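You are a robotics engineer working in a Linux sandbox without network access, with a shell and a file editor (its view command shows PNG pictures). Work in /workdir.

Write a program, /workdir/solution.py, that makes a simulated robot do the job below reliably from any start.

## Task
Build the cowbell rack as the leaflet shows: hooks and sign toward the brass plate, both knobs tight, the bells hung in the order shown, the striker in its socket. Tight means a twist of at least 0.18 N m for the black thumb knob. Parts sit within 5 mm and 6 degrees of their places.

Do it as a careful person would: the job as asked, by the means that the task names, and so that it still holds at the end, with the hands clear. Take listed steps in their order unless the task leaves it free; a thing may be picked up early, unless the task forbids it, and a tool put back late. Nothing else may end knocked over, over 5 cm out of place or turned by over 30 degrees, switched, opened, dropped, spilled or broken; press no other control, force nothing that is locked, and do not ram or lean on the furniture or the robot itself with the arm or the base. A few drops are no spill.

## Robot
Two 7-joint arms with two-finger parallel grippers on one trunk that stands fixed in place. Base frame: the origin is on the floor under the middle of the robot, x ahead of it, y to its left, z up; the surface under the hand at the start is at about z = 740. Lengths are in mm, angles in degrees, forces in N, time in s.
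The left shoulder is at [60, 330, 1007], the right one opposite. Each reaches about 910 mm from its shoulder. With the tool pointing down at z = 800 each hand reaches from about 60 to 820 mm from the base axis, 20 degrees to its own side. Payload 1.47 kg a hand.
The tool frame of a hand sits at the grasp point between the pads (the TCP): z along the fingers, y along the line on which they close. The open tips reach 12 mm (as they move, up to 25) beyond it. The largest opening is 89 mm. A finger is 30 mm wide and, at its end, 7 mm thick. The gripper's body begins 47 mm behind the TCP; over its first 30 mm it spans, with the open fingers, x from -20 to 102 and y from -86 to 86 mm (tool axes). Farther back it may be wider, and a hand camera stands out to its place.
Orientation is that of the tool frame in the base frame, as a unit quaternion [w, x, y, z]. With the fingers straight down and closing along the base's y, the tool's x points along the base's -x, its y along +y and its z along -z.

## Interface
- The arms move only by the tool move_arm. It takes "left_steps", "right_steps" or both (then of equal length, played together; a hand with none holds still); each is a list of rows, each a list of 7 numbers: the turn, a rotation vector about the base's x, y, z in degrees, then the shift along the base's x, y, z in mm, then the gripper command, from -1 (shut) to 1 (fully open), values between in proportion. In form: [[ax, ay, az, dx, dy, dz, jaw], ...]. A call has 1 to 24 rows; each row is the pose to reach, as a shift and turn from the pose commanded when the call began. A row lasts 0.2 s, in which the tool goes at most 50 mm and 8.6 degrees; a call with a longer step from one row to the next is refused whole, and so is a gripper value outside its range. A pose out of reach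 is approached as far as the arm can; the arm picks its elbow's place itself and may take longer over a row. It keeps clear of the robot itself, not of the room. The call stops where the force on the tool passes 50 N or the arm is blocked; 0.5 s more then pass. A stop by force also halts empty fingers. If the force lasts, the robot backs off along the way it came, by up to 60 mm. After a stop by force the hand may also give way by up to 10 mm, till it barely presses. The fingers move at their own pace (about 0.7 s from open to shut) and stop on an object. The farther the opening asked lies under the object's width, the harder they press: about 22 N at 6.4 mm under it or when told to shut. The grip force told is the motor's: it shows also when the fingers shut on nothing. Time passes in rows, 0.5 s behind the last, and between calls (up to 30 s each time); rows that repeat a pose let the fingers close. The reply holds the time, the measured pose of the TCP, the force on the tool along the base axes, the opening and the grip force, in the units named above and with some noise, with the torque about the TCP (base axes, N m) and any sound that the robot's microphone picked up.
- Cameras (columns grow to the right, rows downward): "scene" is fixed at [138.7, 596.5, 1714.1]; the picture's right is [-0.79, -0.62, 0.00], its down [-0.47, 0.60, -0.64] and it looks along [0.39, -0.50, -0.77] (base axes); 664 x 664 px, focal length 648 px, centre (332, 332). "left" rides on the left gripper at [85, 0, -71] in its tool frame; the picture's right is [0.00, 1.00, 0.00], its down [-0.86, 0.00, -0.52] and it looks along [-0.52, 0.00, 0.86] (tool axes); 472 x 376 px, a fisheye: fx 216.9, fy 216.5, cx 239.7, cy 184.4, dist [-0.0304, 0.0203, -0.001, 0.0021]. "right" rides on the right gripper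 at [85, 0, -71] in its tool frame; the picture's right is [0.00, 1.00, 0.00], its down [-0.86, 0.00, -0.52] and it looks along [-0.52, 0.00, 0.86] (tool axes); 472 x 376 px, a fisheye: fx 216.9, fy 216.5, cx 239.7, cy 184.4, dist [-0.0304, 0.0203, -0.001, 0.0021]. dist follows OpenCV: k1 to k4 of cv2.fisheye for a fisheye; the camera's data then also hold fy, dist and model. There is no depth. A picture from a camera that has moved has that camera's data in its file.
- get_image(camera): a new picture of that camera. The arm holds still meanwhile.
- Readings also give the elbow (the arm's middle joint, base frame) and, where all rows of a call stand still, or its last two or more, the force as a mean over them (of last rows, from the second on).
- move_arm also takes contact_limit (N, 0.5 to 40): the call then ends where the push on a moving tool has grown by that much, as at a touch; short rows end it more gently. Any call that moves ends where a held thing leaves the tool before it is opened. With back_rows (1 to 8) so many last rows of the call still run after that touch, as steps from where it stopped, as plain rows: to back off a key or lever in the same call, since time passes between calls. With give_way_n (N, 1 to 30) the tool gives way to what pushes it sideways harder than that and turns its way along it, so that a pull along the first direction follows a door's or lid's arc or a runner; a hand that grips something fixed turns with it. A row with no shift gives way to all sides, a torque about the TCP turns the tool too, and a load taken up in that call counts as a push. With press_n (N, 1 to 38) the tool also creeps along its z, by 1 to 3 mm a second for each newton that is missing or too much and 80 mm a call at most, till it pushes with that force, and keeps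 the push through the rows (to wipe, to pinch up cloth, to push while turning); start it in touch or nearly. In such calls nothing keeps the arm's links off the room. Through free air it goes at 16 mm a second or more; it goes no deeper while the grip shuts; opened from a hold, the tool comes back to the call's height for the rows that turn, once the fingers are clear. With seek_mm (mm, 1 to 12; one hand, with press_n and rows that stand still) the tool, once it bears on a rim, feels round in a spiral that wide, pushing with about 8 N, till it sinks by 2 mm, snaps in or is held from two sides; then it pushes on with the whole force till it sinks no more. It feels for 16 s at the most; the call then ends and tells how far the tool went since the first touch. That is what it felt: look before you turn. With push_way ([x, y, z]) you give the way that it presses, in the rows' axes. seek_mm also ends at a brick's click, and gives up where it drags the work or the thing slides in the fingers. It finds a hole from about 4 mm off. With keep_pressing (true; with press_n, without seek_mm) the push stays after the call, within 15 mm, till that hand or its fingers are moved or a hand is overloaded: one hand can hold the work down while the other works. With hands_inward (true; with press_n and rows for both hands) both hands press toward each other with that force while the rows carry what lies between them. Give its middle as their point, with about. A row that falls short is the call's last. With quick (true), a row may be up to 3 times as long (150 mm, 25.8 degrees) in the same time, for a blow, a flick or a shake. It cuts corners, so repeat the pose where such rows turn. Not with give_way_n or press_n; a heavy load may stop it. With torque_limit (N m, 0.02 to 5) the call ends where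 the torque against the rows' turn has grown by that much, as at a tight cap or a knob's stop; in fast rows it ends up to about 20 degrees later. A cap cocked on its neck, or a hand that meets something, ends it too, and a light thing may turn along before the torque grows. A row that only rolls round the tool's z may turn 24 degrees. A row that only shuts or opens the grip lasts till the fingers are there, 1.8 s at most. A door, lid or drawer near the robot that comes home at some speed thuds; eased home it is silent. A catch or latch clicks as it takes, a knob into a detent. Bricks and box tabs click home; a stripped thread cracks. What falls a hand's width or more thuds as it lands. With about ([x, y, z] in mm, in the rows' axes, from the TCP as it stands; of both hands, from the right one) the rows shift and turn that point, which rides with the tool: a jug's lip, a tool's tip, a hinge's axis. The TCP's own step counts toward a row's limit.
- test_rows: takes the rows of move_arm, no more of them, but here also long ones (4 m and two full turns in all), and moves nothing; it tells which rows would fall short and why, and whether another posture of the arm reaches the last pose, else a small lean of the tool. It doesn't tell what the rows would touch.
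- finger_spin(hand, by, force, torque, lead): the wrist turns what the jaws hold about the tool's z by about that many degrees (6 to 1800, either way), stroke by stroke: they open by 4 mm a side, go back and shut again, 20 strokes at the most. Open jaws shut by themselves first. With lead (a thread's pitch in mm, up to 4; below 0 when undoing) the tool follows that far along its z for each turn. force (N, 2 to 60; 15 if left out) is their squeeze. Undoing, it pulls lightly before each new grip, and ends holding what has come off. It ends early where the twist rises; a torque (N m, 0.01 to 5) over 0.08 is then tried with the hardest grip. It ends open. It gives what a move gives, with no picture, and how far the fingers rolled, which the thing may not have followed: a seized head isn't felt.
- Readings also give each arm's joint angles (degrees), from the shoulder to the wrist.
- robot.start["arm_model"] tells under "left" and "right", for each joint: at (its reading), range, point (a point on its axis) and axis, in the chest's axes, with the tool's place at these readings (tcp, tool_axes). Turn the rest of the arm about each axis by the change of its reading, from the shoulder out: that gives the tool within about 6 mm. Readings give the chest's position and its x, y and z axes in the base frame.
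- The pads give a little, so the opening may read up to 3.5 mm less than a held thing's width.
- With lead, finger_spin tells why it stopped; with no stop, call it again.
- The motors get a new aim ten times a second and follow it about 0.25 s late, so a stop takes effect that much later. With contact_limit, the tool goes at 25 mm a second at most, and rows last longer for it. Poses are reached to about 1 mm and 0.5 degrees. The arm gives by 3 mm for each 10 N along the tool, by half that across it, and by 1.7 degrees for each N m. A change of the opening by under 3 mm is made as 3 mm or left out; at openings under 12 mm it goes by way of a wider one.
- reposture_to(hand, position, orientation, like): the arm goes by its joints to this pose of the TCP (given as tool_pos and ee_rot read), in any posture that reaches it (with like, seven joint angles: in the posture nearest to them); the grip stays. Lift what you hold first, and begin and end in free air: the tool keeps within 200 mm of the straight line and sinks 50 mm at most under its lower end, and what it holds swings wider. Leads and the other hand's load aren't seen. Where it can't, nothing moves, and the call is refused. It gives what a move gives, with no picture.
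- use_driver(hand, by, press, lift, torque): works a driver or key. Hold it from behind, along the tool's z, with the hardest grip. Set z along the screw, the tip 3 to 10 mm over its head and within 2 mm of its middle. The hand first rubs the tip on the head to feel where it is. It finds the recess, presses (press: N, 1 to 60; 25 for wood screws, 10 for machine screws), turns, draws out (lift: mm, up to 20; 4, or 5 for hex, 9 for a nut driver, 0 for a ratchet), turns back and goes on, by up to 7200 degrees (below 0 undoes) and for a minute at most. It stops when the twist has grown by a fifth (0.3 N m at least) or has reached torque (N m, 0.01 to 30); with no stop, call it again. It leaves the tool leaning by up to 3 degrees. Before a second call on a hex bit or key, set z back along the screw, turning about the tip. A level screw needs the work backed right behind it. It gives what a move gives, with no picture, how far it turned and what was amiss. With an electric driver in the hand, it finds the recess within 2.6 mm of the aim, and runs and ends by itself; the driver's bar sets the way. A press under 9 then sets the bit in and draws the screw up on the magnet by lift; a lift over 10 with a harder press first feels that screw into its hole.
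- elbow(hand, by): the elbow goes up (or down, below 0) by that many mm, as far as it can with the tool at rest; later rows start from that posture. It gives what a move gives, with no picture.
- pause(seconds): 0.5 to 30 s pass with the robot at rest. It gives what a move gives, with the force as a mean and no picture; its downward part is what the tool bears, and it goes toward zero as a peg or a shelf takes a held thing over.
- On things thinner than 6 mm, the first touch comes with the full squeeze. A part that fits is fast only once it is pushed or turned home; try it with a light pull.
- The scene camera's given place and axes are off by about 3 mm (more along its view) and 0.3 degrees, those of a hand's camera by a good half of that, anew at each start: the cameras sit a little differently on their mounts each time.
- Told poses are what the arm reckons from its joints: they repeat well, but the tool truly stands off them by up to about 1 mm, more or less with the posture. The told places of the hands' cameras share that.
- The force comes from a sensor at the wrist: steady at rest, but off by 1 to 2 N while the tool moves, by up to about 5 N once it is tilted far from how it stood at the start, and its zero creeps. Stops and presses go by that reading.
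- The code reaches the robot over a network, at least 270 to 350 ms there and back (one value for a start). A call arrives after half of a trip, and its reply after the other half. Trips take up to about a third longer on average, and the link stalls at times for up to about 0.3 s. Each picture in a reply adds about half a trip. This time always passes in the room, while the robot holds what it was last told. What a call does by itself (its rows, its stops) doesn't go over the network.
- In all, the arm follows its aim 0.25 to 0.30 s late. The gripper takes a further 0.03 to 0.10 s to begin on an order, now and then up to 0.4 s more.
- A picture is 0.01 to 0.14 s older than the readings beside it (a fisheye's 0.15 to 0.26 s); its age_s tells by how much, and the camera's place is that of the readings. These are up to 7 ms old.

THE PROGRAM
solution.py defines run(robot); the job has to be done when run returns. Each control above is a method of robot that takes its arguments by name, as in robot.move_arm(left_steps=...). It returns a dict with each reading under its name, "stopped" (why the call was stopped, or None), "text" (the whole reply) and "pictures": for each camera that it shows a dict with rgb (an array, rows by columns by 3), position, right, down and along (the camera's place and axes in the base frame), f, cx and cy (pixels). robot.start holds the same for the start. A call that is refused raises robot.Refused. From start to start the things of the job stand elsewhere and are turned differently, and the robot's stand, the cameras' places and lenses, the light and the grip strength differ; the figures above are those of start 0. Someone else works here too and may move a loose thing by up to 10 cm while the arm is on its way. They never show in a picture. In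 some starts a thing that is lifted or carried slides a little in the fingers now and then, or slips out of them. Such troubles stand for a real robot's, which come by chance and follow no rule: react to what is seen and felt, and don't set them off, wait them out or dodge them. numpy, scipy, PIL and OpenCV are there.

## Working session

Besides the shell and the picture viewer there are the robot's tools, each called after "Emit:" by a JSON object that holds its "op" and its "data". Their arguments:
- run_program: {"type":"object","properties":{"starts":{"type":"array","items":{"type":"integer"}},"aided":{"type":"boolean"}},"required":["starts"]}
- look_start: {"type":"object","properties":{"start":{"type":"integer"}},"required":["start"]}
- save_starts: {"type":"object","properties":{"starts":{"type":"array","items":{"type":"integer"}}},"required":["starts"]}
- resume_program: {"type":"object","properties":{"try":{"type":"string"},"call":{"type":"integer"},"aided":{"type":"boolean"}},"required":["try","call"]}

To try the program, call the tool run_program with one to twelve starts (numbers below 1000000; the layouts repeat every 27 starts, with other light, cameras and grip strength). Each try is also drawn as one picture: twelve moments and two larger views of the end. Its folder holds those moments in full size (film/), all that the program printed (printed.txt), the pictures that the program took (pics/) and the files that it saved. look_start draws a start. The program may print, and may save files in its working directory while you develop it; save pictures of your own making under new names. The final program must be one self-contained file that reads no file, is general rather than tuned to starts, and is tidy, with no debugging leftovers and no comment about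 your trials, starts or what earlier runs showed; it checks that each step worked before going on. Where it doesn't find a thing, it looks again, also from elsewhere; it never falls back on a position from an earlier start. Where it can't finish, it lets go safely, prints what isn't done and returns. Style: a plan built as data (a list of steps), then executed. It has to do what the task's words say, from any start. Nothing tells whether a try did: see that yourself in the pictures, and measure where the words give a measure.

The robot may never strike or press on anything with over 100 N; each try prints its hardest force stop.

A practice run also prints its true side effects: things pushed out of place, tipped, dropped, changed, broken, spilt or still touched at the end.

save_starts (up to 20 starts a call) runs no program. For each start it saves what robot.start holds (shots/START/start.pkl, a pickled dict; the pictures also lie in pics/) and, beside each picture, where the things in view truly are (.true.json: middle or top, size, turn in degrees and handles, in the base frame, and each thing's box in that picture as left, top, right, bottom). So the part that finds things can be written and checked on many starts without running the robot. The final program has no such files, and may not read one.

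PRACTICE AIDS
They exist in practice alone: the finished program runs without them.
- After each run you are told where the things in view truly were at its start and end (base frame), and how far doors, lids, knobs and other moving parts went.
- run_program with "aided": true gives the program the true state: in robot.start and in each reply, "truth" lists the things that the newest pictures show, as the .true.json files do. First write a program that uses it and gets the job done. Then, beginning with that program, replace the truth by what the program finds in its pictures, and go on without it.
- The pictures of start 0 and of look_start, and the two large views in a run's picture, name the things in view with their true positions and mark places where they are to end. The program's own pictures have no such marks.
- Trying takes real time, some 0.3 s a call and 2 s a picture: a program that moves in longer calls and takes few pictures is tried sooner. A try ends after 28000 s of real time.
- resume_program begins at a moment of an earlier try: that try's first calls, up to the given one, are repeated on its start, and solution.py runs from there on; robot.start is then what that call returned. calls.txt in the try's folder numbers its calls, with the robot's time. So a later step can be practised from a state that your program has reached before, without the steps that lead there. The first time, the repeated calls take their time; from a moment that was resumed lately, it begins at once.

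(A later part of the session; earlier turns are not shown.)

```bash
cd /workdir; cat src/70_job.py
```

```text
# ---------------------------------------------------------------------------------------------------- the job

# Where each hand looks from at first: x, y to its own side, and the yaw.
SURVEY = ((490, 370, 70), (670, 280, 0), (620, 80, -60), (460, 110, -130))
LARGE = ('base', 'beam', 'leaflet', 'holder')
TWIST = 0.25
PECKS = np.array([(0, 0, 0), *(2.3 * turn(way * UP)[:, 0] for way in (90, 270, 30, 210, 330, 150))])
IN_HOLDER = {'first post': -60, 'second post': 60, 'striker': 0}


class Job:
    """What is known of the things, and the work on them."""

    def __init__(self, robot):
        self.arms, self.scene = Arms(robot), Scene({}, None)
        self.begun, self.built, self.tight, self.doubted = set(), set(), set(), set()
        self.hold, self.failures = None, 0

    @property
    def things(self):
        """The things' poses, with a held one where the hand has it now."""
        if self.hold:
            self.scene.things[self.hold.name] = self.arms.tool(self.hold.hand) @ inverse(self.hold.grasp.frame)
        return self.scene.things

    @property
    def sure(self):
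        """The poses of the things that are not in doubt."""
        return without(self.things, *self.doubted)

    # ------------------------------------------------------------------------------------------------ getting about

    def go(self, hand, goal, opening=FULL_OPENING):
        """Brings a hand to a pose, round everything that is known; the other hand is parked first."""
        other = HANDS[hand == 'left']
        if not self.hold and not self.arms.parked(other):
            self.park(other)
        if self.arms.wound(hand) and not self.hold:
            self.park(hand)
        try:
            self.travel(hand, goal, opening)
        except Trouble:
            if not self.lost():
                self.scene.dead_ends.append((hand, goal))
                self.arms.balked.add(hand)
            raise

    def travel(self, hand, goal, opening):
        """Empty jaws narrow before the way, or widen after it."""
        if not self.hold and opening < self.arms.jaws[hand] - 1:
            self.arms.set_jaws(hand, opening)
        width = max(round(self.arms.width(hand)), 4)
        self.arms.travel(hand, self.scene.route(hand, self.arms.tool(hand), goal, width, self.hold))
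        if not self.hold and opening > self.arms.jaws[hand] + 1:
            self.arms.set_jaws(hand, opening)

    def park(self, hand):
        try:
            self.travel(hand, PARK[hand], FULL_OPENING)
        except Trouble:
            if self.arms.tool(hand)[2, 3] < TABLE + 230:
                raise
            self.arms.balked.add(hand)
        if self.arms.wound(hand):
            self.arms.straighten(hand)

    # ------------------------------------------------------------------------------------------------ looking

    def survey(self):
        """Finds everything on the table; if anything stays in doubt, it looks over the table once more."""
        for hand in HANDS:
            tool = self.arms.tool(hand)
            self.arms.play(hand, [shifted(tool, UP * share * max(1050 - tool[2, 3], 0)) for share in (0.3, 0.7, 1)])
            self.arms.straighten(hand)
        views = []
        for turned in (0, 30):
            views += self.overview(turned)
            self.identify(views)
            if not self.doubted:
                break

    def overview(self, turned):
        """Pictures of the whole table from high up."""
        views = []
        for hand in HANDS:
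            for x, y, yaw in SURVEY:
                tool = pose((x, y * SIDE[hand], 995), tool_axes((yaw + turned) * SIDE[hand]) @ turn((0, 25, 0)))
                self.arms.travel(hand, [stance_of(hand, self.arms.tool(hand)), stance_of(hand, tool)])
                views.append(self.arms.look(hand))
            self.arms.travel(hand, [stance_of(hand, frame) for frame in (self.arms.tool(hand), PARK[hand])])
        return views

    def identify(self, views):
        """Finds the things in the views, the large ones first, and by them how the cameras sit."""
        self.scene.table, self.doubted = table_bounds(views), set(KINDS)
        enough = {name: LIKELY if name == 'leaflet' else SURE - 0.03 for name in KINDS}
        for group in (LARGE, LARGE, KINDS, KINDS):
            for name in [name for name in group if name in self.doubted]:
                self.things[name], score = self.spot(views, name)
                self.doubted -= {name} if score > enough[name] else set()
            guesses = [Guess(*thing) for thing in without(self.sure, 'leaflet').items()]
            for mount in self.arms.mounts.values():
                mount.forget()
            self.things.update(zip((guess.name for guess in guesses), fit(views, guesses, self.sure, True)))
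        self.doubted = {name for name in KINDS if agreement(views, name, self.things[name], self.sure) < enough[name]}

    def spot(self, views, name, care=0):
        """A thing's likeliest pose in the views, and how sure it is: where it belongs, or else anywhere."""
        others, table = without(self.sure, *self.rack(name)), self.scene.table
        berthed = [track(views, Guess(name, berth.frame), others, table) for berth in self.berths(name)]
        best = best_of((None, -1), *berthed)
        return best if best[1] > SURE else best_of(best, search(views, name, others, table, care))

    def rack(self, name):
        """The things that move as one with this thing."""
        rack = {'base', *self.built}
        return rack if name in rack & {step.bearer for step in PLAN} else {name}

    def berths(self, name):
        """The stations in the holder and on the rack that the thing may be in."""
        berths = [step.station(self.things) for step in PLAN if step.part == name and name in self.begun]
        if name in IN_HOLDER:
            berths.append(Station(self.things['holder'] @ pose((IN_HOLDER[name], 0, 12)), 45 * UP[None]))
        return berths

    def view_of(self, point, distance, views=(), subject=None, eyes=()):
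        """A picture of a point, from another side than the given views and eyes."""
        tools = {hand: self.arms.tool(hand) for hand in ([self.hold.hand] if self.hold else HANDS)}
        eyes = [*eyes, *(view.frame[:3, 3] for view in views)]
        for hand, tool in self.scene.vantages(point, distance, tools, eyes, subject, self.hold)[:4]:
            with suppress(Trouble):
                self.go(hand, tool)
                return [self.arms.look(hand)]
        return []

    def find(self, name):
        """Finds a thing that is not where it was thought to be: near there first, then all over the table."""
        middle, (depth, width) = self.scene.table.mean(0), np.ptp(self.scene.table, axis=0)
        sweep = [(*(middle + (x * depth, y * width)), TABLE) for y in (0.36, 0.12, -0.12, -0.36) for x in (-0.3, 0)]
        views, point = [], carry(self.things[name], KINDS[name].shape.core) * (1, 1, 0) + (TABLE + 30) * UP
        for stage in range(4):
            for _ in range(2):
                views += self.view_of(point, 280 if stage == 0 else 200, views, name)
            for spot in sweep if stage == 2 else ():
                views += self.view_of(np.array(spot), 330)
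            frame, score = self.spot(views, name, 1 + stage) if views else (self.things[name], 0)
            point = carry(frame, KINDS[name].shape.core)
            if score > (SURE, SURE - 0.05, SURE - 0.05, LIKELY)[stage]:
                alike = [frame, *(frame @ double for double in KINDS[name].doubles)]
                return self.settle(name, min(alike, key=lambda option: gap(option, self.things[name])[1]))
        self.failures += 2
        raise Trouble(f'the {name} is not to be found')

    def settle(self, name, frame):
        """Notes a thing's new pose."""
        change = frame @ inverse(self.things[name])
        self.things.update({part: change @ self.things[part] for part in self.rack(name)})
        self.doubted.discard(name)

    def measure(self, views, name, freedom=RESTING, least=LIKELY):
        """Measures a thing that should be near its known pose."""
        frame, score = track(views, Guess(name, self.things[name], freedom), self.things, self.scene.table)
        if score < least:
            self.doubted.add(name)
            raise Trouble(f'the {name} is not where it was')
        self.settle(name, frame)

    def measure_hold(self, step=None):
        """Measures how the held thing sits in the fingers and, in the same picture, the thing that is to bear it."""
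        name, hand, grasp = self.hold.name, self.hold.hand, self.hold.grasp
        views, tool, things = [self.arms.look(hand)], self.arms.tool(hand), self.things
        across = tool[:3, 1]
        down = unit(across * across[2] - UP)
        anchor = pose(carry(things[name], grasp.pinch.centre), np.c_[np.cross(across, down), across, down])
        guesses = [Guess(name, things[name], PINCHED[name], anchor)]
        found = [track_held(views, guesses[0], things, self.scene.table)]
        if step:
            posts = tuple((post, inverse(things[step.bearer]) @ things[post]) for post in step.studs)
            guesses.append(Guess(step.bearer, things[step.bearer], LEVEL, riders=posts))
            found.append(track(views, guesses[1], things, self.scene.table))
            in_sight = edges_met(views, step.bearer, things[step.bearer], things)[1] > 100
            if in_sight and found[1][1] < LIKELY - 0.05 and not self.failures:
                self.doubted.add('base')
                raise Trouble(f'the {step.bearer} is not where it was')
        guesses = [replace(guess, frame=frame) for guess, (frame, score) in zip(guesses, found) if score > LIKELY - 0.1]
        for guess, frame in zip(guesses, fit(views, guesses, things, True, 3) if guesses else ()):
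            if guess.name == name:
                self.hold.grasp = replace(grasp, frame=inverse(frame) @ tool, room=-1)
            else:
                self.settle(guess.name, frame)

    # ------------------------------------------------------------------------------------------------ handling

    def plan(self, name, targets):
        """The station that a thing is at, and the first leg of its way to the targets."""
        frame, kind = self.things[name], KINDS[name]
        berths = [berth for berth in self.berths(name) if gap(kind.twin_near(frame, berth.frame), berth.frame)[0] < 15]
        source = replace(berths[0], frame=frame) if berths else Station(frame, 30 * UP[None])
        return source, self.scene.carry_plan(name, source, targets, self.hold, 25.0 * self.failures)

    def take(self, name, targets):
        """Picks a thing up with a grasp that suits its way to the targets."""
        self.doubted.add(name)
        try:
            source, leg = self.plan(name, targets)
        except Trouble:
            if self.failures > 1 and min(self.scene.efforts(name, targets[0])) < np.inf:
                self.nudge(name)
            raise
        self.doubted.remove(name)
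        hand, grasp, pinch = leg.hand, leg.grasp, leg.grasp.pinch
        self.things[name] = leg.start
        self.go(hand, backed(leg.start @ grasp.frame, grasp.back), pinch.opening)
        views = [self.arms.look(hand)]
        if colours_met(views, name, leg.start, self.things)[2] > 0.12:
            self.measure(views, name, least=LIKELY - 0.1 * min(self.failures, 3))
        distance, angle = gap(self.things[name], leg.start)
        if distance > 8 or angle > 12:
            raise Trouble(f'the {name} has moved')
        tool = self.things[name] @ grasp.frame
        self.arms.move(hand, backed(tool, grasp.back))
        if self.arms.feel(hand, tool, 5) < 3:
            self.arms.set_jaws(hand, 0)
            if source.spun and pinch.holds(self.arms.width(hand)):
                tool = self.unscrew(name, hand, pinch)
        if not pinch.holds(self.arms.width(hand)):
            self.doubted.add(name)
            self.let_go(hand, grasp)
            raise Trouble(f'the fingers missed the {name}')
        self.hold = Hold(name, hand, grasp)
        for shift in source.way:
            self.arms.move(hand, shifted(tool, shift))
        self.measure_hold()

    def nudge(self, name):
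        """Pushes a part that no hand can take toward the open table, and backs out the way it came."""
        hand, stops = shove(self.scene, name)
        self.go(hand, stops[0], 0)
        way_back = []
        for last, stop in zip(stops, stops[1:]):
            way_back.insert(0, last)
            if self.arms.feel(hand, stop, 8) > 4:
                break
        if len(way_back) == 3:
            self.things[name] = shifted(self.things[name], (self.arms.tool(hand) - stops[2])[:3, 3])
        for stop in way_back:
            self.arms.move(hand, stop)

    def unscrew(self, name, hand, pinch):
        """Turns a knob back until it has come off in the fingers; gives the tool's pose then."""
        self.tight.discard(name)
        for _ in range(5):
            self.arms.spin(hand, -1080)
            if pinch.holds(self.arms.width(hand)):
                break
        return self.arms.tool(hand)

    def let_go(self, hand, grasp):
        self.scene.things, self.hold = self.things, None
        self.arms.set_jaws(hand, grasp.pinch.opening)
        self.arms.move(hand, backed(self.arms.tool(hand), grasp.back))

    def put(self, targets, step=None):
        """Carries the held thing on and leaves it; tells whether that was at a target."""
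        name, hand = self.hold.name, self.hold.hand
        leg = self.plan(name, targets)[1]
        step, way = step if leg.target in targets else None, leg.target.way
        self.go(hand, shifted(leg.end, way[-1]) @ self.hold.grasp.frame)
        frame = self.line_up(leg, step)
        tool, grasp = frame @ self.hold.grasp.frame, self.hold.grasp
        near = len(way) == 1 or self.arms.feel(hand, shifted(tool, way[0]), 3) < 2
        if not (near and getattr(self, step.fixing if step else 'stand')(hand, tool, step)):
            for shift in way if near else way[1:]:
                self.arms.move(hand, shifted(tool, shift))
            raise Trouble(f'the {name} does not go into its place')
        self.let_go(hand, grasp)
        self.things[name] = frame
        if not step:
            self.measure([self.arms.look(hand)], name)
        return leg.target in targets

    def line_up(self, leg, step):
        """Brings the held thing to the outer end of the way to its place, by sight; gives its pose in that place.

        After failures the aim is set off a little, each time another way.
        """
        name, hand, frame = self.hold.name, self.hold.hand, leg.end
        aside = turn(137 * self.failures * UP)[0] * np.clip(0.5 * self.failures - 0.5, 0, 1.5)
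        for _ in range(3):
            self.measure_hold(step)
            if step:
                frame = shifted(KINDS[name].twin_near(step.station(self.things).frame, frame), aside)
            hover = shifted(frame, leg.target.way[-1]) @ self.hold.grasp.frame
            distance, angle = gap(hover, self.arms.tool(hand))
            if distance > 12 or angle > 6 or (leg.target.spun and not self.hold.grasp.centred):
                raise Trouble(f'the {name} has slid in the fingers')
            self.arms.move(hand, hover)
            if distance < 3 and angle < 1.5:
                break
        return frame

    def lower(self, hand, tool, beyond, limit):
        """Lowers the hand to a touch, at most so far beyond a pose; tells how far above that pose it is then."""
        self.arms.feel(hand, shifted(tool, -beyond * UP), limit)
        return self.arms.tool(hand)[2, 3] - tool[2, 3]

    def stand(self, hand, tool, _):
        return self.lower(hand, tool, 3, 3) < 4

    def hang(self, hand, tool, _):
        return self.lower(hand, tool, 0, 3) < 4

    def seat(self, hand, tool, step):
        if self.lower(hand, tool, 4, 6) > step.depth - 4:
            self.arms.seek(hand, 10)
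        return self.arms.tool(hand)[2, 3] - tool[2, 3] < min(step.depth - 4, 8)

    def slot(self, hand, tool, step):
        """Seats the sign and rubs it lengthwise, so that an end that rests on the slot's wall drops in."""
        if not self.seat(hand, tool, step):
            return False
        seated, along = self.arms.tool(hand), self.things[step.part][:3, 0]
        if seated[2, 3] > tool[2, 3] + 1:
            self.arms.play(hand, [shifted(seated, 2.5 * side * along - 1.5 * UP) for side in (1, 1, 1, -1, -1, -1, 0)])
        return True

    def thread(self, hand, tool, step):
        """Lowers the beam over both studs, trying a little to each side while the wrist feels an end stay on top."""
        unloaded, height = self.arms.torque(hand), step.depth - 3
        for aside in PECKS @ self.things[step.part][:3, :3].T:
            if aside.any():
                lifted, height = shifted(self.arms.tool(hand), 3.5 * UP), height - 0.5
                self.arms.play(hand, [lifted, *2 * [shifted(tool, aside + (lifted - tool)[2, 3] * UP)]])
            while (self.lower(hand, shifted(tool, aside), -height, 3) < height + 2
                   and length(self.arms.torque(hand) - unloaded) < 0.12):
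                height -= 4
                if height < step.depth - 13:
                    return self.lower(hand, shifted(tool, aside / 2), 4, 6) < 5
        return False

    def screw(self, hand, tool, step):
        """Sets a knob over its stud, feeling for that if the knob stays high, and spins it tight."""
        if self.lower(hand, tool, 0, 4) > step.depth - 1:
            self.arms.seek(hand, 6)
        if self.arms.tool(hand)[2, 3] - tool[2, 3] > step.depth:
            return False
        for _ in range(5):
            stopped = self.arms.spin(hand, 1080, torque=TWIST)
            if 'torque asked for' in stopped:
                self.tight.add(step.part)
            if step.part in self.tight or 'nothing' in stopped:
                break
        return True

    # ------------------------------------------------------------------------------------------------ the steps

    def persist(self, work):
        """Repeats a piece of work until it tells that it is done, mending what goes wrong."""
        self.failures = 0
        for _ in range(30):
            try:
                if self.hold and 'base' in self.doubted:
                    self.move_aside(self.hold.name, carry(self.things['base'], ring(260, 130, 50)))
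                for name in KINDS:
                    if name in self.doubted and not self.hold:
                        self.find(name)
                if work():
                    return
            except Trouble as trouble:
                print('Setback:', trouble)
                self.failures += 1
                self.recover()
                if self.failures > 7:
                    raise
        raise Trouble('the work makes no headway')

    def lost(self):
        """Whether the hand has lost what it held."""
        return self.hold and not self.hold.grasp.pinch.holds(self.arms.width(self.hold.hand))

    def recover(self):
        hold = self.hold
        if self.lost():
            self.scene.things, self.hold = self.things, None
            self.things[hold.name] = shifted(self.things[hold.name], (TABLE - self.things[hold.name][2, 3]) * UP)
            self.doubted.add(hold.name)

    def bring(self, name, targets, step=None):
        if not self.hold:
            self.take(name, targets)
        return self.put(targets, step)

    def misfit(self, step):
        """How far a part is from its place, as a share of what is allowed."""
        goal, kind = step.station(self.things).frame, KINDS[step.part]
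        frame = kind.twin_near(self.things[step.part], goal)
        tilt = angle_between(frame[:3, 2], goal[:3, 2]) if kind.folds == ROUND else gap(frame, goal)[1]
        apart = carry(frame, kind.shape.core) - carry(goal, kind.shape.core)
        return max(length(apart) / 4, tilt / 5, abs(apart[2]) / 2.5)

    def rack_ends(self):
        """Places from which the rack shows end on."""
        return carry(self.things['base'], [(-250, 0, 350), (250, 0, 350)])

    def bears_out(self, step, views):
        """Whether the views show a part in its place; if so, it is measured together with what bears it."""
        things, found = self.things, []
        for start in (things[step.part], *(step.station(things).frame @ snag for snag in step.snags)):
            guesses = [Guess(step.part, start, SEATED), Guess(step.bearer, things[step.bearer], LEVEL)]
            frames = fit(views, guesses, things, reach=3)
            found.append((frames, agreement(views, step.part, frames[0], things) - 0.04 * bool(found)))
        (frame, bearer), score = best_of(*found)
        if score < SURE - 0.05:
            return False
        self.settle(step.bearer, bearer)
        self.settle(step.part, frame)
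        return self.misfit(step) < 1

    def inspect(self, step, views):
        """Tells whether a part is in its place, from as many sides as it takes."""
        point = carry(self.things[step.part], KINDS[step.part].shape.middle)
        for _ in range(2):
            views = views + self.view_of(point, 170, views, step.part, self.rack_ends())
            if len(views) > 1 and self.bears_out(step, views[-2:]):
                return True
        self.measure(views, step.part, LOOSE)
        return self.misfit(step) < 1

    def build(self, step):
        """Puts a part in its place, unless it is seen to be there."""
        views = []

        def work():
            fast = step.fixing != 'screw' or step.part in self.tight
            if step.part in self.begun and fast and not self.hold and self.misfit(step) < 4:
                seen, views[:] = views[:], []
                if self.inspect(step, seen):
                    return True
            self.begun.add(step.part)
            views.clear()
            if self.bring(step.part, [step.station(self.things)], step):
                views.append(self.arms.look(min(HANDS, key=self.arms.parked)))

        self.built.discard(step.part)
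        self.persist(work)
        frame, core = self.things[step.part], KINDS[step.part].shape.core
        upright = turn(swing(frame[:3, 2], UP)) @ frame[:3, :3]
        x, y, _ = carry(frame, core) - upright @ core
        self.things[step.part] = pose((x, y, step.station(self.things).frame[2, 3]), upright)
        self.built.add(step.part)

    def review(self):
        """Looks over what is built, and mends what has been upset, unless other parts rest on it."""
        views, built = [], [step for step in PLAN if step.part in self.built]
        for x in (-70, 70):
            views += self.view_of(carry(self.things['base'], (x, -15, 140)), 260, views, eyes=self.rack_ends())
        with suppress(Trouble):
            self.measure(views, 'base')
        for step in built:
            laden = any(step.part in (other.bearer, *other.studs) for other in built)
            if not laden and not self.bears_out(step, views):
                self.build(step)

    def move_aside(self, name, keep_out):
        targets = self.scene.relays(name, keep_out)
        if not targets:
            raise Trouble(f'there is no room for the {name}')
        while not self.bring(name, targets):
            pass

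    def draw_base_near(self):
        """Slides the base toward the robot if the hands cannot reach all of the rack, and makes room for that."""
        self.persist(lambda: True)
        if buildable(self.scene, self.things['base']):
            return
        way, shape = slide_goal(self.scene), KINDS['base'].shape
        swept = np.vstack([carry(frame, ring(210, 77, 50)) for frame in way])
        boxes = (way[:, None] @ shape.boxes[0], shape.boxes[1])

        def work():
            for name in [self.hold.name] if self.hold else (step.part for step in PLAN):
                if self.hold or clearance(boxes, boxes_of([(KINDS[name].shape, self.things[name])])).min() < 10:
                    return self.move_aside(name, swept)
            return buildable(self.scene, self.things['base']) or self.pull(way[-1])

        self.persist(work)

    def shadow(self):
        """Points round the room that the rack takes up or shuts off."""
        around = carry(self.things['base'], ring(230, 130, 50))
        return np.vstack([around, around + (500, 0, 0)])

    def set_aside(self, name):
        self.built.discard(name)
        self.persist(lambda: self.move_aside(name, self.shadow()) or True)
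        self.begun.discard(name)

    def fetch_early(self):
        """Moves the parts that the rack would shut in to where they stay within reach."""
        for name in list(hemmed_in(self.scene)):
            self.set_aside(name)

    def trapped(self, name):
        """Whether a part lies in or by the rack, where no hand can take it."""
        with suppress(Trouble):
            self.plan(name, self.scene.relays(name, self.shadow()))
            return False
        core = carry(inverse(self.things['base']) @ self.things[name], KINDS[name].shape.core)
        return inside(PLATE_BOUNDS, core) > -150

    def dig_out(self, name):
        """Takes the rack down, last part first, until a trapped part can be got at, and sets that aside."""
        self.persist(lambda: True)
        if self.trapped(name):
            for step in reversed(PLAN):
                if step.part in self.built and step.fixing != 'seat' and self.trapped(name):
                    self.set_aside(step.part)
            self.set_aside(name)

    def withdraw(self):
        """Puts down what is still held, and takes the hands out of the way."""
        with suppress(Trouble):
            if self.hold:
                self.put(self.scene.relays(self.hold.name))
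        with suppress(Trouble):
            self.recover()
            if self.hold:
                tool = self.arms.tool(self.hold.hand)
                self.arms.feel(self.hold.hand, shifted(tool, (TABLE - tool[2, 3]) * UP), 3)
                self.let_go(self.hold.hand, self.hold.grasp)
        for hand in HANDS:
            with suppress(Trouble):
                self.park(hand)

    def pull(self, goal):
        hand, first, last = stroke(self.scene, goal)
        before = self.things['base']
        self.go(hand, shifted(first, 45 * UP), 0)
        self.measure([self.arms.look(hand)], 'base')
        if gap(before, self.things['base'])[0] > 2.5:
            return
        self.doubted.add('base')
        if self.arms.feel(hand, first, 5) < 3:
            self.arms.feel(hand, last, 25, 2.5)
        pull = self.arms.tool(hand)[:3, 3] - first[:3, 3]
        self.arms.move(hand, shifted(self.arms.tool(hand), -5 * unit(pull)))
        self.arms.move(hand, shifted(self.arms.tool(hand), 45 * UP))
        ends = np.eye(2)[int(carry(inverse(before), first[:3, 3])[0] > 0)]
        self.things['base'] = pulled(before, *ends * max(length(pull) - 5, 0), 0)
```

```bash
cd /workdir; cat src/80_plan.py src/90_run.py; cat dev/wrap.py
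```

```text
# ---------------------------------------------------------------------------------------------------- the plan

@dataclass(eq=False)
class Step:
    """A part and its place on the part that bears it.

    The part comes free when it has risen by `depth`; it comes in from `ahead` of its place or, with `aside`, from
    the robot's side, where it does not hide the place. `fixing` names the work that puts it there, `studs`
    the posts that it has to meet, and `snags` the poses near its place in which it can stick.
    """
    part: str
    bearer: str
    place: tuple
    fixing: str
    depth: float
    ahead: float = 0.0
    aside: float = 0.0
    studs: tuple = ()
    snags: tuple = ()

    def station(self, things):
        frame = things[self.bearer] @ pose(self.place)
        if self.studs and set(self.studs) <= set(things):
            a, b = (carry(things[post], (0, 0, POST_HEIGHT + 20)) for post in self.studs)
            if length((a + b) / 2 - frame[:3, 3] - 20 * UP) < 8:
                frame = standing(*(a + b)[:2] / 2, frame[2, 3], bearing((b - a) * np.sign((b - a) @ frame[:3, 0])))
        way = [UP * (self.depth + (0 if self.ahead else 17))]
        if self.ahead or self.aside:
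            way.append(way[0] - (self.ahead + self.aside * np.sign(frame[0, 1])) * frame[:3, 1])
        return Station(frame, np.array(way), spun=self.fixing == 'screw')


def hanging(bell, hook):
    top = KINDS[bell].shape.corners[:, 2].max()
    return Step(bell, 'beam', (HOOKS_X[hook], -37, 15.5 - top), 'hang', 13, ahead=42)


PROPPED = tuple(pose((3.6 * end, 0, 4.5), turn((0, -3.7 * end, 0))) for end in (-1, 1))
PLAN = [
    Step('first post', 'base', (-POST_X, POST_Y, PLATE), 'seat', 30),
    Step('second post', 'base', (POST_X, POST_Y, PLATE), 'seat', 30),
    Step('beam', 'base', (0, POST_Y, PLATE + POST_HEIGHT), 'thread', 27, aside=65, studs=('first post', 'second post')),
    Step('first knob', 'beam', (-POST_X, 0, BEAM_HEIGHT), 'screw', 8),
    Step('second knob', 'beam', (POST_X, 0, BEAM_HEIGHT), 'screw', 8),
    Step('sign', 'beam', (0, 0, BEAM_HEIGHT), 'slot', 9, aside=38, snags=PROPPED),
    hanging('red bell', 0),
    hanging('yellow bell', 1),
    hanging('green bell', 2),
    hanging('white bell', 3),
    Step('striker', 'base', (*STRIKER_AT, PLATE), 'seat', 28),
]
def carry_out(job):
    """Works through the plan. A step that fails gets a second chance, once the rack has been seen to."""
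    failed = set()
    while job.built != {step.part for step in PLAN}:
        step = next(step for step in PLAN if step.part not in job.built)
        try:
            job.build(step)
        except Trouble:
            if step in failed:
                raise
            failed.add(step)
            job.withdraw()
            job.review()
            job.dig_out(step.part)


def run(robot):
    job = Job(robot)
    try:
        job.survey()
        job.draw_base_near()
        job.fetch_early()
        carry_out(job)
        job.review()
    except Trouble as trouble:
        print('Not done:', ', '.join(step.part for step in PLAN if step.part not in job.built), '-', trouble)
    job.withdraw()
"""Development harness: logs what the program does to log.txt, and saves views."""
import sol,time,pickle,traceback,numpy as np,cv2,functools
from sol import *
from data import truth_of,draw
np.set_printoptions(suppress=True,precision=1,linewidth=200)
CAP=1500;LOG=None;T0=time.time();JOB=[None];N=[0,0];TRUTH={};REC=[]
def log(*a):
    global LOG
    if LOG is None: LOG=open('log.txt','w')
    print(f'[{N[0]} {time.time()-T0:.0f}s]',*a,file=LOG,flush=True)
def P(F): return f'{F[:3,3]} {turn_of(F)}'
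class Spy:
    def __init__(s,r): s.r=r;s.start=r.start;s.Refused=r.Refused
    def __getattr__(s,k):
        def f(**a):
            if N[0]>CAP: raise RuntimeError('cap')
            out=getattr(s.r,k)(**a);N[0]+=1
            if k=='get_image': s.truth=out.get('truth');REC.append(dict(call=N[0],hand=a['camera'],pic=out['pictures'][a['camera']],truth=s.truth));return out
            s.text=out.get('text')
            h=a.get('hand') or ('left' if 'left_steps' in a else 'right');o={k:v for k,v in a.items() if 'steps' not in k and k not in('hand','position','orientation','like')}
            if o or out['stopped'] or out.get('heard') or k!='move_arm':
                log('   ',k,h,o,np.array(out[h+'_tool_pos']),'F',out[h+'_wrist_force'],'T',out.get(h+'_torque'),'w',out[h+'_grip_width'],(out['stopped'] or '')[:150],out.get('heard') or '',{k:v for k,v in out.items() if not k.startswith(('left','right','chest')) and k not in('t','text','stopped','pictures','truth','heard')} or '')
            return out
        return f
def patch(obj,name,after=None,before=None):
    f=getattr(obj,name)
    @functools.wraps(f)
    def g(*a,**k):
        if before: before(*a,**k)
        r=f(*a,**k)
        if after: after(r,*a,**k)
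        return r
    setattr(obj,name,g)
def tr(name,F):
    t=getattr(JOB[0].arms.robot,'truth',None)
    if not t: return ''
    key=name.split()[0] if 'bell' in name else name.split()[-1]
    c=[x for x in t if key in x['name'].split()]
    if not c: return ''
    m=carry(F,KINDS[name].shape.middle);x=min(c,key=lambda x:length(m-x['centre']))
    return f"| truth d{np.array(x['centre'])-m} yaw {x['yaw']} tilt {x['tilt']}"
def looked(v,arms,hand):
    j=JOB[0];REC[-1].update(tool=arms.tool(hand),width=arms.width(hand),mount=v.mount.error.copy(),things=dict(j.things),hold=j.hold and (j.hold.name,j.hold.grasp.frame),table=j.scene.table)
    with open('rec.stream','ab') as f: pickle.dump(REC.pop(),f)
def tracked(r,views,guess,things,table):
    d=r[0]@inverse(guess.frame);log('  track',guess.name,len(views),f'{r[1]:.2f}',P(r[0]),'moved',carry(r[0],guess.shape.middle)-carry(guess.frame,guess.shape.middle),turn_of(d),tr(guess.name,r[0]))
    if N[0]>30: cv2.imwrite(f'o{N[0]:03d}_{guess.name.replace(" ","_")}.jpg',np.hstack([draw(v,{**things,guess.name:r[0]},1.5,only=[guess.name]) for v in views[-2:]])[...,::-1])
patch(sol.Arms,'look',looked);patch(sol,'track',tracked)
patch(sol,'search',lambda r,v,n,*a:log('  search',n,len(v),f'{r[1]:.2f}',P(r[0]),tr(n,r[0])))
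patch(sol.Job,'__init__',lambda r,j,rb:JOB.__setitem__(0,j))
patch(sol.Scene,'carry_plan',lambda l,s,n,src,tg,hold=None,doubt=0:log(' plan',n,'held' if hold else '',l.hand,'pinch',l.grasp.pinch.centre,'from',stance_of(l.hand,l.start@l.grasp.frame),'to',stance_of(l.hand,l.end@l.grasp.frame),'' if l.target in tg else 'RELAY'))
patch(sol,'stroke',lambda r,*a:log(' stroke',r[0],stance_of(r[0],r[1]),(r[2]-r[1])[:2,3]))
patch(sol,'slide_goal',lambda r,*a:log('slide',P(r[0]),'->',P(r[-1])))
patch(sol.Job,'build',before=lambda j,s:log('STEP',s.part));patch(sol.Job,'review',before=lambda j:log('STEP review'));patch(sol.Job,'move_aside',before=lambda j,n,k:log('ASIDE',n))
patch(sol.Job,'find',before=lambda j,n:log(' FIND',n))
patch(sol.Arms,'straighten',before=lambda a,h:log(' straighten',h,a.readings[h+'_joint angles']))
patch(sol.Job,'misfit',lambda r,j,s:log(' misfit',s.part,f'{r:.2f}',P(inverse(j.things[s.bearer])@j.things[s.part])))
def held(r,j,step=None):
    n=j.hold.name;log('  hold',n,tr(n,j.things[n]),*((step.bearer,tr(step.bearer,j.things[step.bearer])) if step else ()),'mount',j.arms.mounts[j.hold.hand].error*[1,1,1,10,10,10])
patch(sol.Job,'measure_hold',held)
VIEWS=[None]
patch(sol,'fit',before=lambda v,*a,**k:VIEWS.__setitem__(0,v))
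def inspected(r,j,s,v):
    n=s.part;VIEWS[0]=v;log('  inspect',n,r,f'{agreement(VIEWS[0],n,j.things[n],j.things):.2f}',tr(n,j.things[n]))
    cv2.imwrite(f'i{N[0]:03d}_{n.replace(" ","_")}.jpg',np.hstack([draw(v,j.things,1.5,only=[n,s.bearer]) for v in VIEWS[0][-2:]])[...,::-1])
patch(sol.Job,'bears_out',inspected)
patch(sol.Trouble,'__init__',lambda r,e,*a:log('TROUBLE',*a,[ (np.array(JOB[0].arms.readings[h+'_tool_pos']),JOB[0].arms.readings[h+'_joint angles'],JOB[0].arms.width(h)) for h in HANDS if not JOB[0].arms.parked(h)],(getattr(JOB[0].arms.robot,'text','') or '')[:300].replace('\n',' ') if 'short' in a[0] else ''))
_route=sol.Scene.route
def route(s,*a):
    try: return _route(s,*a)
    except Trouble:
        pickle.dump((dict(s.things),s.table,a),open(f'route{N[0]}.pkl','wb'));raise
sol.Scene.route=route
def run(robot,fn=None):
    try: (fn or sol.run)(Spy(robot))
    except Exception: log(traceback.format_exc());print('CRASH')
    log('END',JOB[0].built,'t',JOB[0].arms.readings['t'])
_cp=sol.Scene.carry_plan
def cp(s,*a):
    try: return _cp(s,*a)
    except Trouble:
        pickle.dump((dict(s.things),s.table,a[:3]),open(f'plan{N[0]}.pkl','wb'));raise
sol.Scene.carry_plan=cp
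def run_extra(robot):
    """The job, then a forced second placing of one part (to practise the mending)."""
    def fn(spy):
        sol.run(spy);j=JOB[0];log('MAIN DONE',len(j.built),'t',j.arms.readings['t'])
        log('TRUTH',[(x['name'],x['centre'],x['yaw'],x['tilt']) for x in robot.get_image(camera='scene').get('truth') or []])
        if len(j.built)==11 and N[0]<520:
            s=PLAN[[6,7,8,9,5,7,3,8][int(sum(robot.start['left_tool_pos'])*10)%8]];log('EXTRA',s.part);j.built.discard(s.part)
            j.persist(lambda:j.bring(s.part,[s.station(j.things)],s));j.build(s);j.withdraw()
    run(robot,fn)
patch(sol,'shove',lambda r,s,n:log(' shove',n,r[0],stance_of(r[0],r[1][2]),(r[1][3]-r[1][2])[:2,3],'lift',round((r[1][1]-r[1][2])[2,3])))
sol.print=lambda *a:log('PRINT',*a)
def stress(robot,choose):
    """Lets parts fall on purpose on their way to the rack, to practise the recovery."""
    seed=int(sum(robot.start['left_tool_pos'])*10);rng=np.random.default_rng(seed);todo=choose(rng);log('WILL DROP',todo)
    _put,_travel=sol.Job.put,sol.Job.travel
    def travel(j,hand,goal,opening):
        n=j.hold and j.hold.name;step=next((s for s in PLAN if s.part==n),None)
        if n in todo and n in j.begun and length((goal@inverse(j.hold.grasp.frame)-step.station(j.things).frame)[:3,3])<110:
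            f=todo.pop(n);nodes=j.scene.route(hand,j.arms.tool(hand),goal,max(round(j.arms.width(hand)),4),j.hold)
            d=np.r_[0,np.cumsum(length(np.diff(nodes[:,:3],axis=0))+5)];k=min(np.searchsorted(d,f*d[-1]),len(d)-1)
            j.arms.travel(hand,[*nodes[:k],nodes[k-1]+(nodes[k]-nodes[k-1])*(f*d[-1]-d[k-1])/(d[k]-d[k-1])])
            log('DROP',n,P(j.things[n]),'inbase',(inverse(j.things['base'])@j.things[n])[:3,3])
            try: j.arms.set_jaws(hand,j.hold.grasp.pinch.opening)
            except Trouble: pass
            j.arms.move(hand,shifted(j.arms.tool(hand),8*UP))
            raise Trouble('forced drop')
        return _travel(j,hand,goal,opening)
    sol.Job.travel=travel
    def fn(spy):
        job=sol.Job(spy);job.survey();job.draw_base_near();job.fetch_early()
        for step in PLAN:
            try: job.build(step)
            except Trouble:
                log('GIVEUP',step.part);job.withdraw();job.doubted.discard(step.part)
                if PLAN.index(step)<3: break
        job.withdraw();log('TRUTH',[(x['name'],x['centre'],x['yaw'],x['tilt']) for x in robot.get_image(camera='scene').get('truth') or []])
    run(robot,fn)
def run_stress(robot):
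    global CAP;CAP=950
    names=[s.part for s in PLAN]
    stress(robot,lambda r:{n:r.uniform(.6,1) for n in ([names[r.integers(3,5)],'sign'][r.integers(2)],names[r.integers(6,10)],'striker')})
```

```bash
cd /workdir; pgrep -af t_recover; echo; cat /tmp/rec_c.txt /tmp/rec_d.txt 2>/dev/null | cut -c1-220; cat dev/t_recover.py
```

```text
16 sign rest 3 tilt 13 [-161  -74] ok calls 133 cpu 81 {'TROU': 5, 'RELA': 5, 'MOCK': 4}
18 white bell rest 1 tilt 0 [ 209 -113] ok calls 69 cpu 39 {'RELA': 5}
"""Drops one part off its real route and lets the program recover in the mock: t_recover.py seed ..."""
from mock import *
from t_drop import prepared
import mock
class Done(Exception): pass
WEIGHTS={'post':[0,1],'knob':[.35,.35,.3],'sign':[0,0,0,.5,.5],'beam':[1,0,0],'bell':[.2,.6,.2],'striker':[0,1]}
def case(seed):
    rng=np.random.default_rng(seed);n=seed%27;T,tb=prepared(n);i=int(rng.integers(0,11))
    step,station,stage=list(Scene(T,tb).stages())[i];name=step.part;k=KINDS[name];T=stage.things
    src=Station(T[name],(45 if name in IN_HOLDER else 30)*UP[None])
    try:
        leg=stage.carry_plan(name,src,[station])
        if leg.target is not station:
            T[name]=leg.end;src=Station(T[name],30*UP[None]);leg=stage.carry_plan(name,src,[station])
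        nodes=stage.route(leg.hand,shifted(leg.start,src.way[-1])@leg.grasp.frame,shifted(leg.end,leg.target.way[-1])@leg.grasp.frame,round(leg.grasp.pinch.width),Hold(name,leg.hand,leg.grasp))
        d=np.r_[0,np.cumsum(length(np.diff(nodes[:,:3],axis=0))+5)];f=rng.uniform(.4,1)*d[-1]
        at=carry(tools_at(np.array([np.interp(f,d,c) for c in nodes.T]))@inverse(leg.grasp.frame),k.shape.core)
    except Trouble: at=station.frame[:3,3]+station.way[-1]
    w=WEIGHTS[name.split()[-1]];r=rng.choice(len(w),p=w)
    others=[(KINDS[m].shape,f) for m,f in without(T,name,'base').items()]+[(Shape(KINDS['base'].shape.solids[2:]),T['base'])]
    for j in range(300):
        p=at+rng.normal(size=3)*(35+j/4);F=standing(p[0],p[1],TABLE,rng.uniform(0,360))@k.rests[r]
        if inside(tb,p)<15: continue
        F=settle(k,F,T['base'])
        if clearance(((F@k.shape.boxes[0])[None],k.shape.boxes[1]),boxes_of(others))[0]>0: break
    tilt=min(angle_between(F[2,:3],R[2,:3]) for R in k.rests)
    return n,i,T,tb,F,at,r,tilt
if __name__=='__main__':
  for a in sys.argv[1:]:
    d=f'/workdir/mock/r{a}';os.system(f'rm -rf {d};mkdir -p {d}');os.chdir(d);W.LOG=None;W.N[0]=31;W.REC.clear();t0=W.T0=time.time()
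    m=Mock(int(a)%27);m.mount={h:np.eye(4) for h in HANDS};j0=sol.Job(m)
    n,i,T,tb,F,at,r,tilt=case(int(a));step=PLAN[i];name=step.part;m.T={**T,name:F};m.tb=tb;res=['FAIL']
    def fn(spy):
        j=sol.Job(spy)
        for h in HANDS:
            m.tool[h]=pose((670,280*SIDE[h],995),tool_axes(0)@turn((0,25,0)));View(m.get_image(h)['pictures'][h],j.arms.mounts[h],[]);m.tool[h]=PARK[h].copy()
        j.scene=Scene({**T,name:pose((*at[:2],TABLE))},tb);j.built={s.part for s in PLAN[:i]};j.begun=j.built|{name};j.tight={p for p in j.built if 'knob' in p};j.doubted={name}
        try:
            try: j.build(step);res[0]='ok'
            except Trouble:
                j.withdraw();j.dig_out(name)
                if name not in j.begun: res[0]='dug'
                else: j.build(step);res[0]='ok2'
        except Trouble as e: res[0]='FAIL '+str(e)
    W.run(m,fn);t=open('log.txt').read();os.system('rm -f rec.stream')
    print(a,name,'rest',r,'tilt',round(tilt),carry(inverse(T['base'])@F,KINDS[name].shape.core)[:2].round().astype(int),res[0],'calls',W.N[0]-31,'cpu',round(time.time()-t0),{k[:4]:t.count(k) for k in('TROUBLE','RELAY','MOCK','ASIDE','shove') if k in t},flush=True)
```

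```bash
cd /workdir; cat src/50_planning.py
```

```text
# ---------------------------------------------------------------------------------------------------- planning

PARK = {hand: pose((330, 450 * SIDE[hand], 1070), tool_axes(0)) for hand in HANDS}
WAY_HEIGHT, RELAY_COST = TABLE + 95, 130.0
STANCE_SCALE = np.array([1, 1, 1, 2.5, 3, 3])

# Where on the pads a pinch may lie, along the tool's x and z, and what that costs.
PAD_SPOTS = ((0, 10, 0), (0, 18.5, 8), (-7, 18.5, 25), (7, 18.5, 25), (-9, 21, 60), (9, 21, 60),
             (-3.5, 21, 90), (3.5, 21, 90))


@dataclass(eq=False)
class Grasp:
    """A way to hold a thing: the tool's pose in its frame, how far the fingers must back off to clear it, and
    the least room that the hand needs beside other things."""
    frame: np.ndarray
    pinch: Pinch
    back: float
    cost: float = 0.0
    room: float = 2.0

    @property
    def centred(self):
        """Whether the tool's axis is the thing's."""
        return length(self.frame[:2, 3]) < 2 and self.frame[2, 2] < -0.998


@dataclass(eq=False)
class Hold:
    name: str
    hand: str
    grasp: Grasp

    @property
    def boxes(self):
        """The held thing's boxes in the tool's frame."""
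        return boxes_of([(KINDS[self.name].shape, inverse(self.grasp.frame))])


@dataclass(eq=False)
class Station:
    """A pose at which a thing is taken or left, the shifts by which it comes clear, and if it is spun there."""
    frame: np.ndarray
    way: np.ndarray
    cost: float = 0.0
    spun: bool = False


@dataclass(eq=False)
class Leg:
    """One carry, between poses of the thing that are twins of the stations'."""
    hand: str
    grasp: Grasp
    start: np.ndarray
    end: np.ndarray
    target: Station


@lru_cache(maxsize=None)
def grasps_of(kind, awkward=False):
    """The ways to hold a thing: the easy ones, or all of them with the jaws barely open."""
    grasps, boxes = [], kind.shape.boxes
    for pinch in (replace(pinch, play=6) if awkward else pinch for pinch in kind.pinches):
        options = []
        for side, angle, (aside, depth, cost) in product((1, -1), range(0, 360, 10), PAD_SPOTS):
            y = side * np.eye(3)[pinch.axis]
            z = turn(angle * y) @ np.roll(y, 1)
            frame = pose(pinch.centre, np.c_[np.cross(y, z), y, z]) @ pose((-aside, 0, -depth))
            points = carry(inverse(frame), kind.shape.edges[0])
            back = 37 - points[abs(points[:, 0]) < 28, 2].min(initial=0)
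            options.append(Grasp(frame, pinch, back, pinch.cost + cost))
        frames, halves = gripper(pinch.opening, pinch.width + 6).boxes
        room = clearance((np.array([grasp.frame for grasp in options])[:, None] @ frames, halves), boxes)
        grasps += [grasp for grasp, free in zip(options, room > 2.5) if free and grasp.back < 125]
    return [grasp for grasp in grasps if awkward or max(grasp.pinch.cost, grasp.cost - grasp.pinch.cost) < 90]


def cheapest_chain(costs, grasp_costs, station_costs, targets):
    """The cheapest carries from the first station to a target, as (from, to, grasp), and their cost."""
    best, chains = np.r_[0, np.full(len(costs) - 1, np.inf)], [[]] * len(costs)
    for _ in range(5):
        taken = best[:, None] + costs
        origins, totals = taken.argmin(0), taken.min(0) + grasp_costs + costs + station_costs[:, None]
        chains = [chains[origins[g]] + [(origins[g], to, g)] if totals[to, g] < best[to] else chains[to]
                  for to, g in enumerate(totals.argmin(1))]
        best = np.minimum(best, totals.min(1))
    end = 1 + np.argmin(best[1:1 + targets])
    return chains[end], best[end]


class Scene:
    """The things' poses and the table's bounds, and what a hand can do among them while the other is parked."""

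    def __init__(self, things, table):
        self.things, self.table, self.dead_ends = things, table, []
        self.random = np.random.default_rng(0)

    def obstacles(self, hand, *leave_out):
        middle, (depth, width) = self.table.mean(0), np.ptp(self.table, axis=0) / 2
        room = [box(None, depth + 10, width + 10, TABLE - 60, TABLE, middle)]
        room += [box(None, depth + 150, 50, TABLE, TABLE + 300, middle + (0, side * (width + 80))) for side in (-1, 1)]
        room += [box(None, 90, 90, TABLE, TABLE + 300, shoulder(arm)) for arm in HANDS]
        things = [(KINDS[name].shape, frame) for name, frame in without(self.things, *leave_out).items()]
        frames, halves = boxes_of([(Shape(room), np.eye(4)), *things])
        idle = HANDS[hand == 'left']
        arm, arm_halves = Postures(idle, PARK[idle][None]).boxes(gripper(FULL_OPENING))
        return np.concatenate([frames, arm[0]]), np.concatenate([halves, arm_halves + 25])

    def grasp_costs(self, hand, name, grasps, station, check=True):
        """What each grasp costs at a station, with the twin that suits it best; `check` looks for collisions too."""
        tools = (station.frame @ KINDS[name].twins)[:, None] @ np.array([grasp.frame for grasp in grasps])
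        costs = np.full(tools.shape[:2], np.inf)
        suited = [not station.spun or grasp.centred for grasp in grasps]
        twin, index = np.nonzero((-tools[..., 2, 2] > np.cos(np.radians(MOST_LEAN))) & suited)
        tools, (backs, needs) = tools[twin, index], np.array([(grasp.back, grasp.room) for grasp in grasps])[index].T
        stops = np.stack([tools, backed(tools, backs), *(shifted(tools, shift) for shift in station.way)])
        postures = Postures(hand, stops.reshape(-1, 4, 4))
        slack = postures.slack()
        strain = np.where(slack > -7, postures.strain() + 20 * (2 - slack).clip(0), np.inf)
        strain = strain.reshape(stops.shape[:2]).max(0)
        for dead_end in (tool for arm, tool in self.dead_ends if arm == hand):
            strain += 150 * np.any(length(((stops - dead_end) @ np.diag([60, 60, 60, 1])), (-2, -1)) < 40, 0)
        obstacles = self.obstacles(hand, name) if check else None
        for pinch in {grasp.pinch for grasp in grasps} if check else ():
            chosen = np.isfinite(strain) & np.array([grasp.pinch is pinch for grasp in grasps])[index]
            shape = gripper(pinch.opening, pinch.width)
            room = clearance(Postures(hand, stops[:, chosen].reshape(-1, 4, 4)).boxes(shape), obstacles, 14)
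            room = room.reshape(len(stops), -1).min(0)
            overhead = clearance(Postures(hand, shifted(stops[1, chosen], 45 * UP)).boxes(shape), obstacles, 14)
            strain[chosen] += np.where(room > needs[chosen], 2.5 * (14 - room) + 3 * (14 - overhead), np.inf)
        costs[twin, index] = strain
        return costs.min(0), costs.argmin(0)

    def efforts(self, name, station, check=True):
        """What it costs each hand, the nearer one first, to hold a thing at a station in the best way."""
        grasps = grasps_of(KINDS[name])
        for hand in sorted(HANDS, key=lambda hand: -SIDE[hand] * station.frame[1, 3]):
            yield np.min(self.grasp_costs(hand, name, grasps, station, check)[0] + [grasp.cost for grasp in grasps])

    def stages(self):
        """Each step with its station, and the scene as it will be when the step begins."""
        things = dict(self.things)
        for step in PLAN:
            station = step.station(things)
            yield step, station, Scene(dict(things), self.table)
            things[step.part] = station.frame

    def carry_plan(self, name, source, targets, hold=None, doubt=0.0):
        """The first leg of the best way to bring a thing to a target.

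        `hold` tells how it is held, if it is; `doubt` shuffles the choice after a failure.
        """
        for awkward in (False, True):
            leg = self.first_leg(name, grasps_of(KINDS[name], awkward), source, targets, hold, doubt)
            if leg:
                return leg
        raise Trouble(f'no hand can bring the {name} to its place')

    def first_leg(self, name, grasps, source, targets, hold, doubt):
        """The cheapest way with these grasps, if need be by putting the thing down in between, begins so."""
        kind, grasps = KINDS[name], grasps + ([hold.grasp] if hold else [])
        own = np.tile([grasp.cost for grasp in grasps], 2) + self.random.uniform(0, doubt, 2 * len(grasps))
        stations, known, checked = [source, *targets], {}, set()
        if hold:
            for arm, hand in enumerate(HANDS):
                held = (np.arange(len(grasps)) == len(grasps) - 1) & (hand == hold.hand)
                known[0, arm] = np.where(held, 0, np.inf), np.zeros(len(grasps), int)
            checked = set(known)
        for relayed in (False, True):
            stations += self.relays(name) if relayed else []
            for i, arm in product(range(len(stations)), range(2)):
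                if (i, arm) not in known:
                    known[i, arm] = self.grasp_costs(HANDS[arm], name, grasps, stations[i], False)
            extra = np.array([station.cost for station in stations]) + self.random.uniform(0, doubt, len(stations))
            while True:
                costs = np.array([np.r_[known[i, 0][0], known[i, 1][0]] for i in range(len(stations))])
                chain, total = cheapest_chain(costs, own, extra, len(targets))
                unchecked = {(i, g // len(grasps)) for *ends, g in chain for i in ends} - checked
                for i, arm in unchecked:
                    known[i, arm] = self.grasp_costs(HANDS[arm], name, grasps, stations[i])
                checked |= unchecked
                if not unchecked:
                    break
            if chain and (relayed or total < RELAY_COST + 60):
                arm, g = divmod(chain[0][2], len(grasps))
                ends = [stations[i].frame @ kind.twins[known[i, arm][1][g]] for i in chain[0][:2]]
                return Leg(HANDS[arm], grasps[g], *ends, stations[chain[0][1]])
        return None

    def relays(self, name, keep_out=None):
        """Good places to put a thing down at, on the table or on the base, but not on the points to keep out of.

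        What is upright is kept upright.
        """
        kind, cells = KINDS[name], grid(self.table, 5)
        size = len(np.unique(cells[:, 1])), len(np.unique(cells[:, 0]))
        solids = [carry(frame, np.vstack(rings)) for other, frame in without(self.things, name).items()
                  for _, *rings in KINDS[other].shape.solids] + ([] if keep_out is None else [keep_out])
        levels = {TABLE: inside(self.table, cells) > 20}
        if keep_out is None and 'base' in self.things:
            levels[TABLE + PLATE - 0.8] = inside(PLATE_BOUNDS, carry(inverse(self.things['base']), cells)) > 0
        rooms = []
        for level, free in levels.items():
            free = np.uint8(free).reshape(size)
            for solid in solids:
                if solid[:, 2].max() > level + 0.6:
                    cv2.fillConvexPoly(free, cv2.convexHull(np.int32(np.rint((solid[:, :2] - self.table[0]) / 5))), 0)
            rooms.append(5 * cv2.distanceTransform(free, cv2.DIST_L2, 5))
        spots = np.concatenate([cells[::3] * (1, 1, 0) + level * UP for level in levels])
        far = [(length((spots - shoulder(hand))[:, :2]) - 600).clip(0) for hand in HANDS]
        near = 0.03 * length(spots - self.things[name][:3, 3]) + 0.3 * (450 - spots[:, 0]).clip(0)
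        stations = []
        for rest in kind.rests if self.things[name][2, 2] < 0.7 else kind.rests[:1]:
            for yaw in np.arange(0, 360 / kind.folds if abs(rest[2, 2]) > 0.99 else 360, 30 - 15 * (name == 'beam')):
                frame = standing(0, 0, 0, yaw) @ rest
                outline = carry(frame, kind.shape.edges[0][::len(kind.shape.edges[0]) // 60])
                pixels = (cells[::3, None, :2] + outline[:, :2] - self.table[0]) / 5
                room = np.concatenate([View.pick(image, pixels).min(1) for image in rooms])
                crowded = np.where(room > 12, (55 - room).clip(0), np.inf)
                for best in {np.argmin(crowded + near + 0.4 * reach) for reach in (*far, sum(far))}:
                    if np.isfinite(crowded[best]):
                        stations.append(Station(shifted(frame, spots[best]), 30 * UP[None], RELAY_COST + crowded[best]))
        return stations

    def route(self, hand, start, goal, opening, hold=None):
        """Stances by way of which the tool goes from one pose to another.

        It goes up first, keeps clear of everything, and keeps a load within the table's edge.
        """
        obstacles, shape, load = self.obstacles(hand, hold and hold.name), gripper(opening), hold and hold.boxes
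        ends = np.array([stance_of(hand, start), stance_of(hand, goal)])

        def margins(stances):
            postures = Postures(hand, tools_at(stances))
            frames, halves = boxes = postures.boxes(shape, load)
            height = (frames[..., 2, 3] - dot(abs(frames[..., 2, :3]), halves)).min(1) - WAY_HEIGHT
            return np.c_[clearance(boxes, obstacles), postures.slack(), height, inside(self.table, stances)]

        def free(stances, room, edge):
            away = (stances[:, None] - ends) * STANCE_SCALE
            gains = length(away)[..., None] * (0.15, 0.05, 0, 0)
            gains[..., 2] = 2 * length(away[..., :2]).clip(35) - 70
            enough = room, 0, 0, edge if hold else -np.inf
            return np.all(margins(stances) >= (at_ends - 2 + gains).min(1).clip(None, enough), 1)

        at_ends = margins(ends)
        raised = [np.r_[end[:3] + rise * UP + inward * unit((shoulder(hand) - end[:3]) * (1, 1, 0)), end[3:]]
                  for end in ends for rise in (35, 70, 120, 190) for inward in (0, 30)]
        for count, spread, *needs in ((30, 0.6, 18, 100), (90, 1.2, 18, 40), (90, 0.4, 8, 0), (120, 1, 5, -np.inf)):
            loose = ends[0] + self.random.uniform(-0.2, 1.2, (6 * count, 1)).clip(0, 1) * (ends[1] - ends[0])
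            loose += self.random.normal(size=loose.shape) * spread * np.array([100, 100, 0, 50, 15, 15])
            loose[:, 2] = self.random.uniform(WAY_HEIGHT, 1150, len(loose))
            nodes = np.vstack([raised, loose])
            nodes = np.vstack([ends, nodes[free(nodes, *needs)][:count + len(raised)]])
            lengths, tried = length((nodes[:, None] - nodes) * STANCE_SCALE) + 60, set()
            while True:
                before = dijkstra(lengths, indices=1, return_predecessors=True)[1]
                path = [0]
                while path[-1] > 1 or len(path) == 1:
                    path.append(before[path[-1]])
                if path[-1] < 0:
                    break
                for a, b in set(zip(path, path[1:])) - tried:
                    tried.add((a, b))
                    if not free(np.linspace(nodes[a], nodes[b], int(lengths[a, b] / 10)), *needs).all():
                        lengths[a, b] = lengths[b, a] = np.inf
                if np.isfinite(lengths[path[:-1], path[1:]]).all():
                    return nodes[path]
        raise Trouble(f'the {hand} hand finds no clear way')

    def vantages(self, point, distance, tools, seen_from, subject, hold):
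        """Hands and poses, best first, from which a camera sees a point well and not as it was seen before."""
        leans = [(0, 0, 0), *(turn(way * UP)[:, 0] * lean for way in range(0, 360, 45) for lean in (20, 40))]
        axes = np.array([tool_axes(yaw, lean) for yaw in range(0, 360, 20) for lean in leans])
        sights, options = axes @ CAMERA[:3, 2], []
        for (hand, tool), span in product(tools.items(), (distance, 1.3 * distance, 1.7 * distance)):
            eyes = point - span * sights
            postures = Postures(hand, pose(eyes - axes @ CAMERA[:3, 3], axes))
            costs = (0.4 * postures.strain() + abs(angle_between(sights, -UP) - 35) + 60 * span / distance
                     + 0.06 * length((postures.tools - tool)[:, :3, 3]) + 0.1 * length(turn_of(axes @ tool[:3, :3].T))
                     + sum(2 * (55 - angle_between(eyes - point, eye - point)).clip(0) for eye in seen_from)
                     + 25 * (gap(tool, PARK[hand])[0] < 5)
                     + 150 * hidden(point, eyes, screens_of(without(self.things, subject, hold and hold.name))))
            fine = (postures.slack() > 8) & (postures.tools[:, 2, 3] > TABLE + 70)
            boxes = postures.boxes(gripper(FULL_OPENING), hold and hold.boxes)
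            fine &= clearance(boxes, self.obstacles(hand, hold and hold.name)) >= 25
            options += [(cost, hand, frame) for cost, frame in zip(costs[fine], postures.tools[fine])]
        return [option[1:] for option in sorted(options, key=lambda option: option[0])]
```

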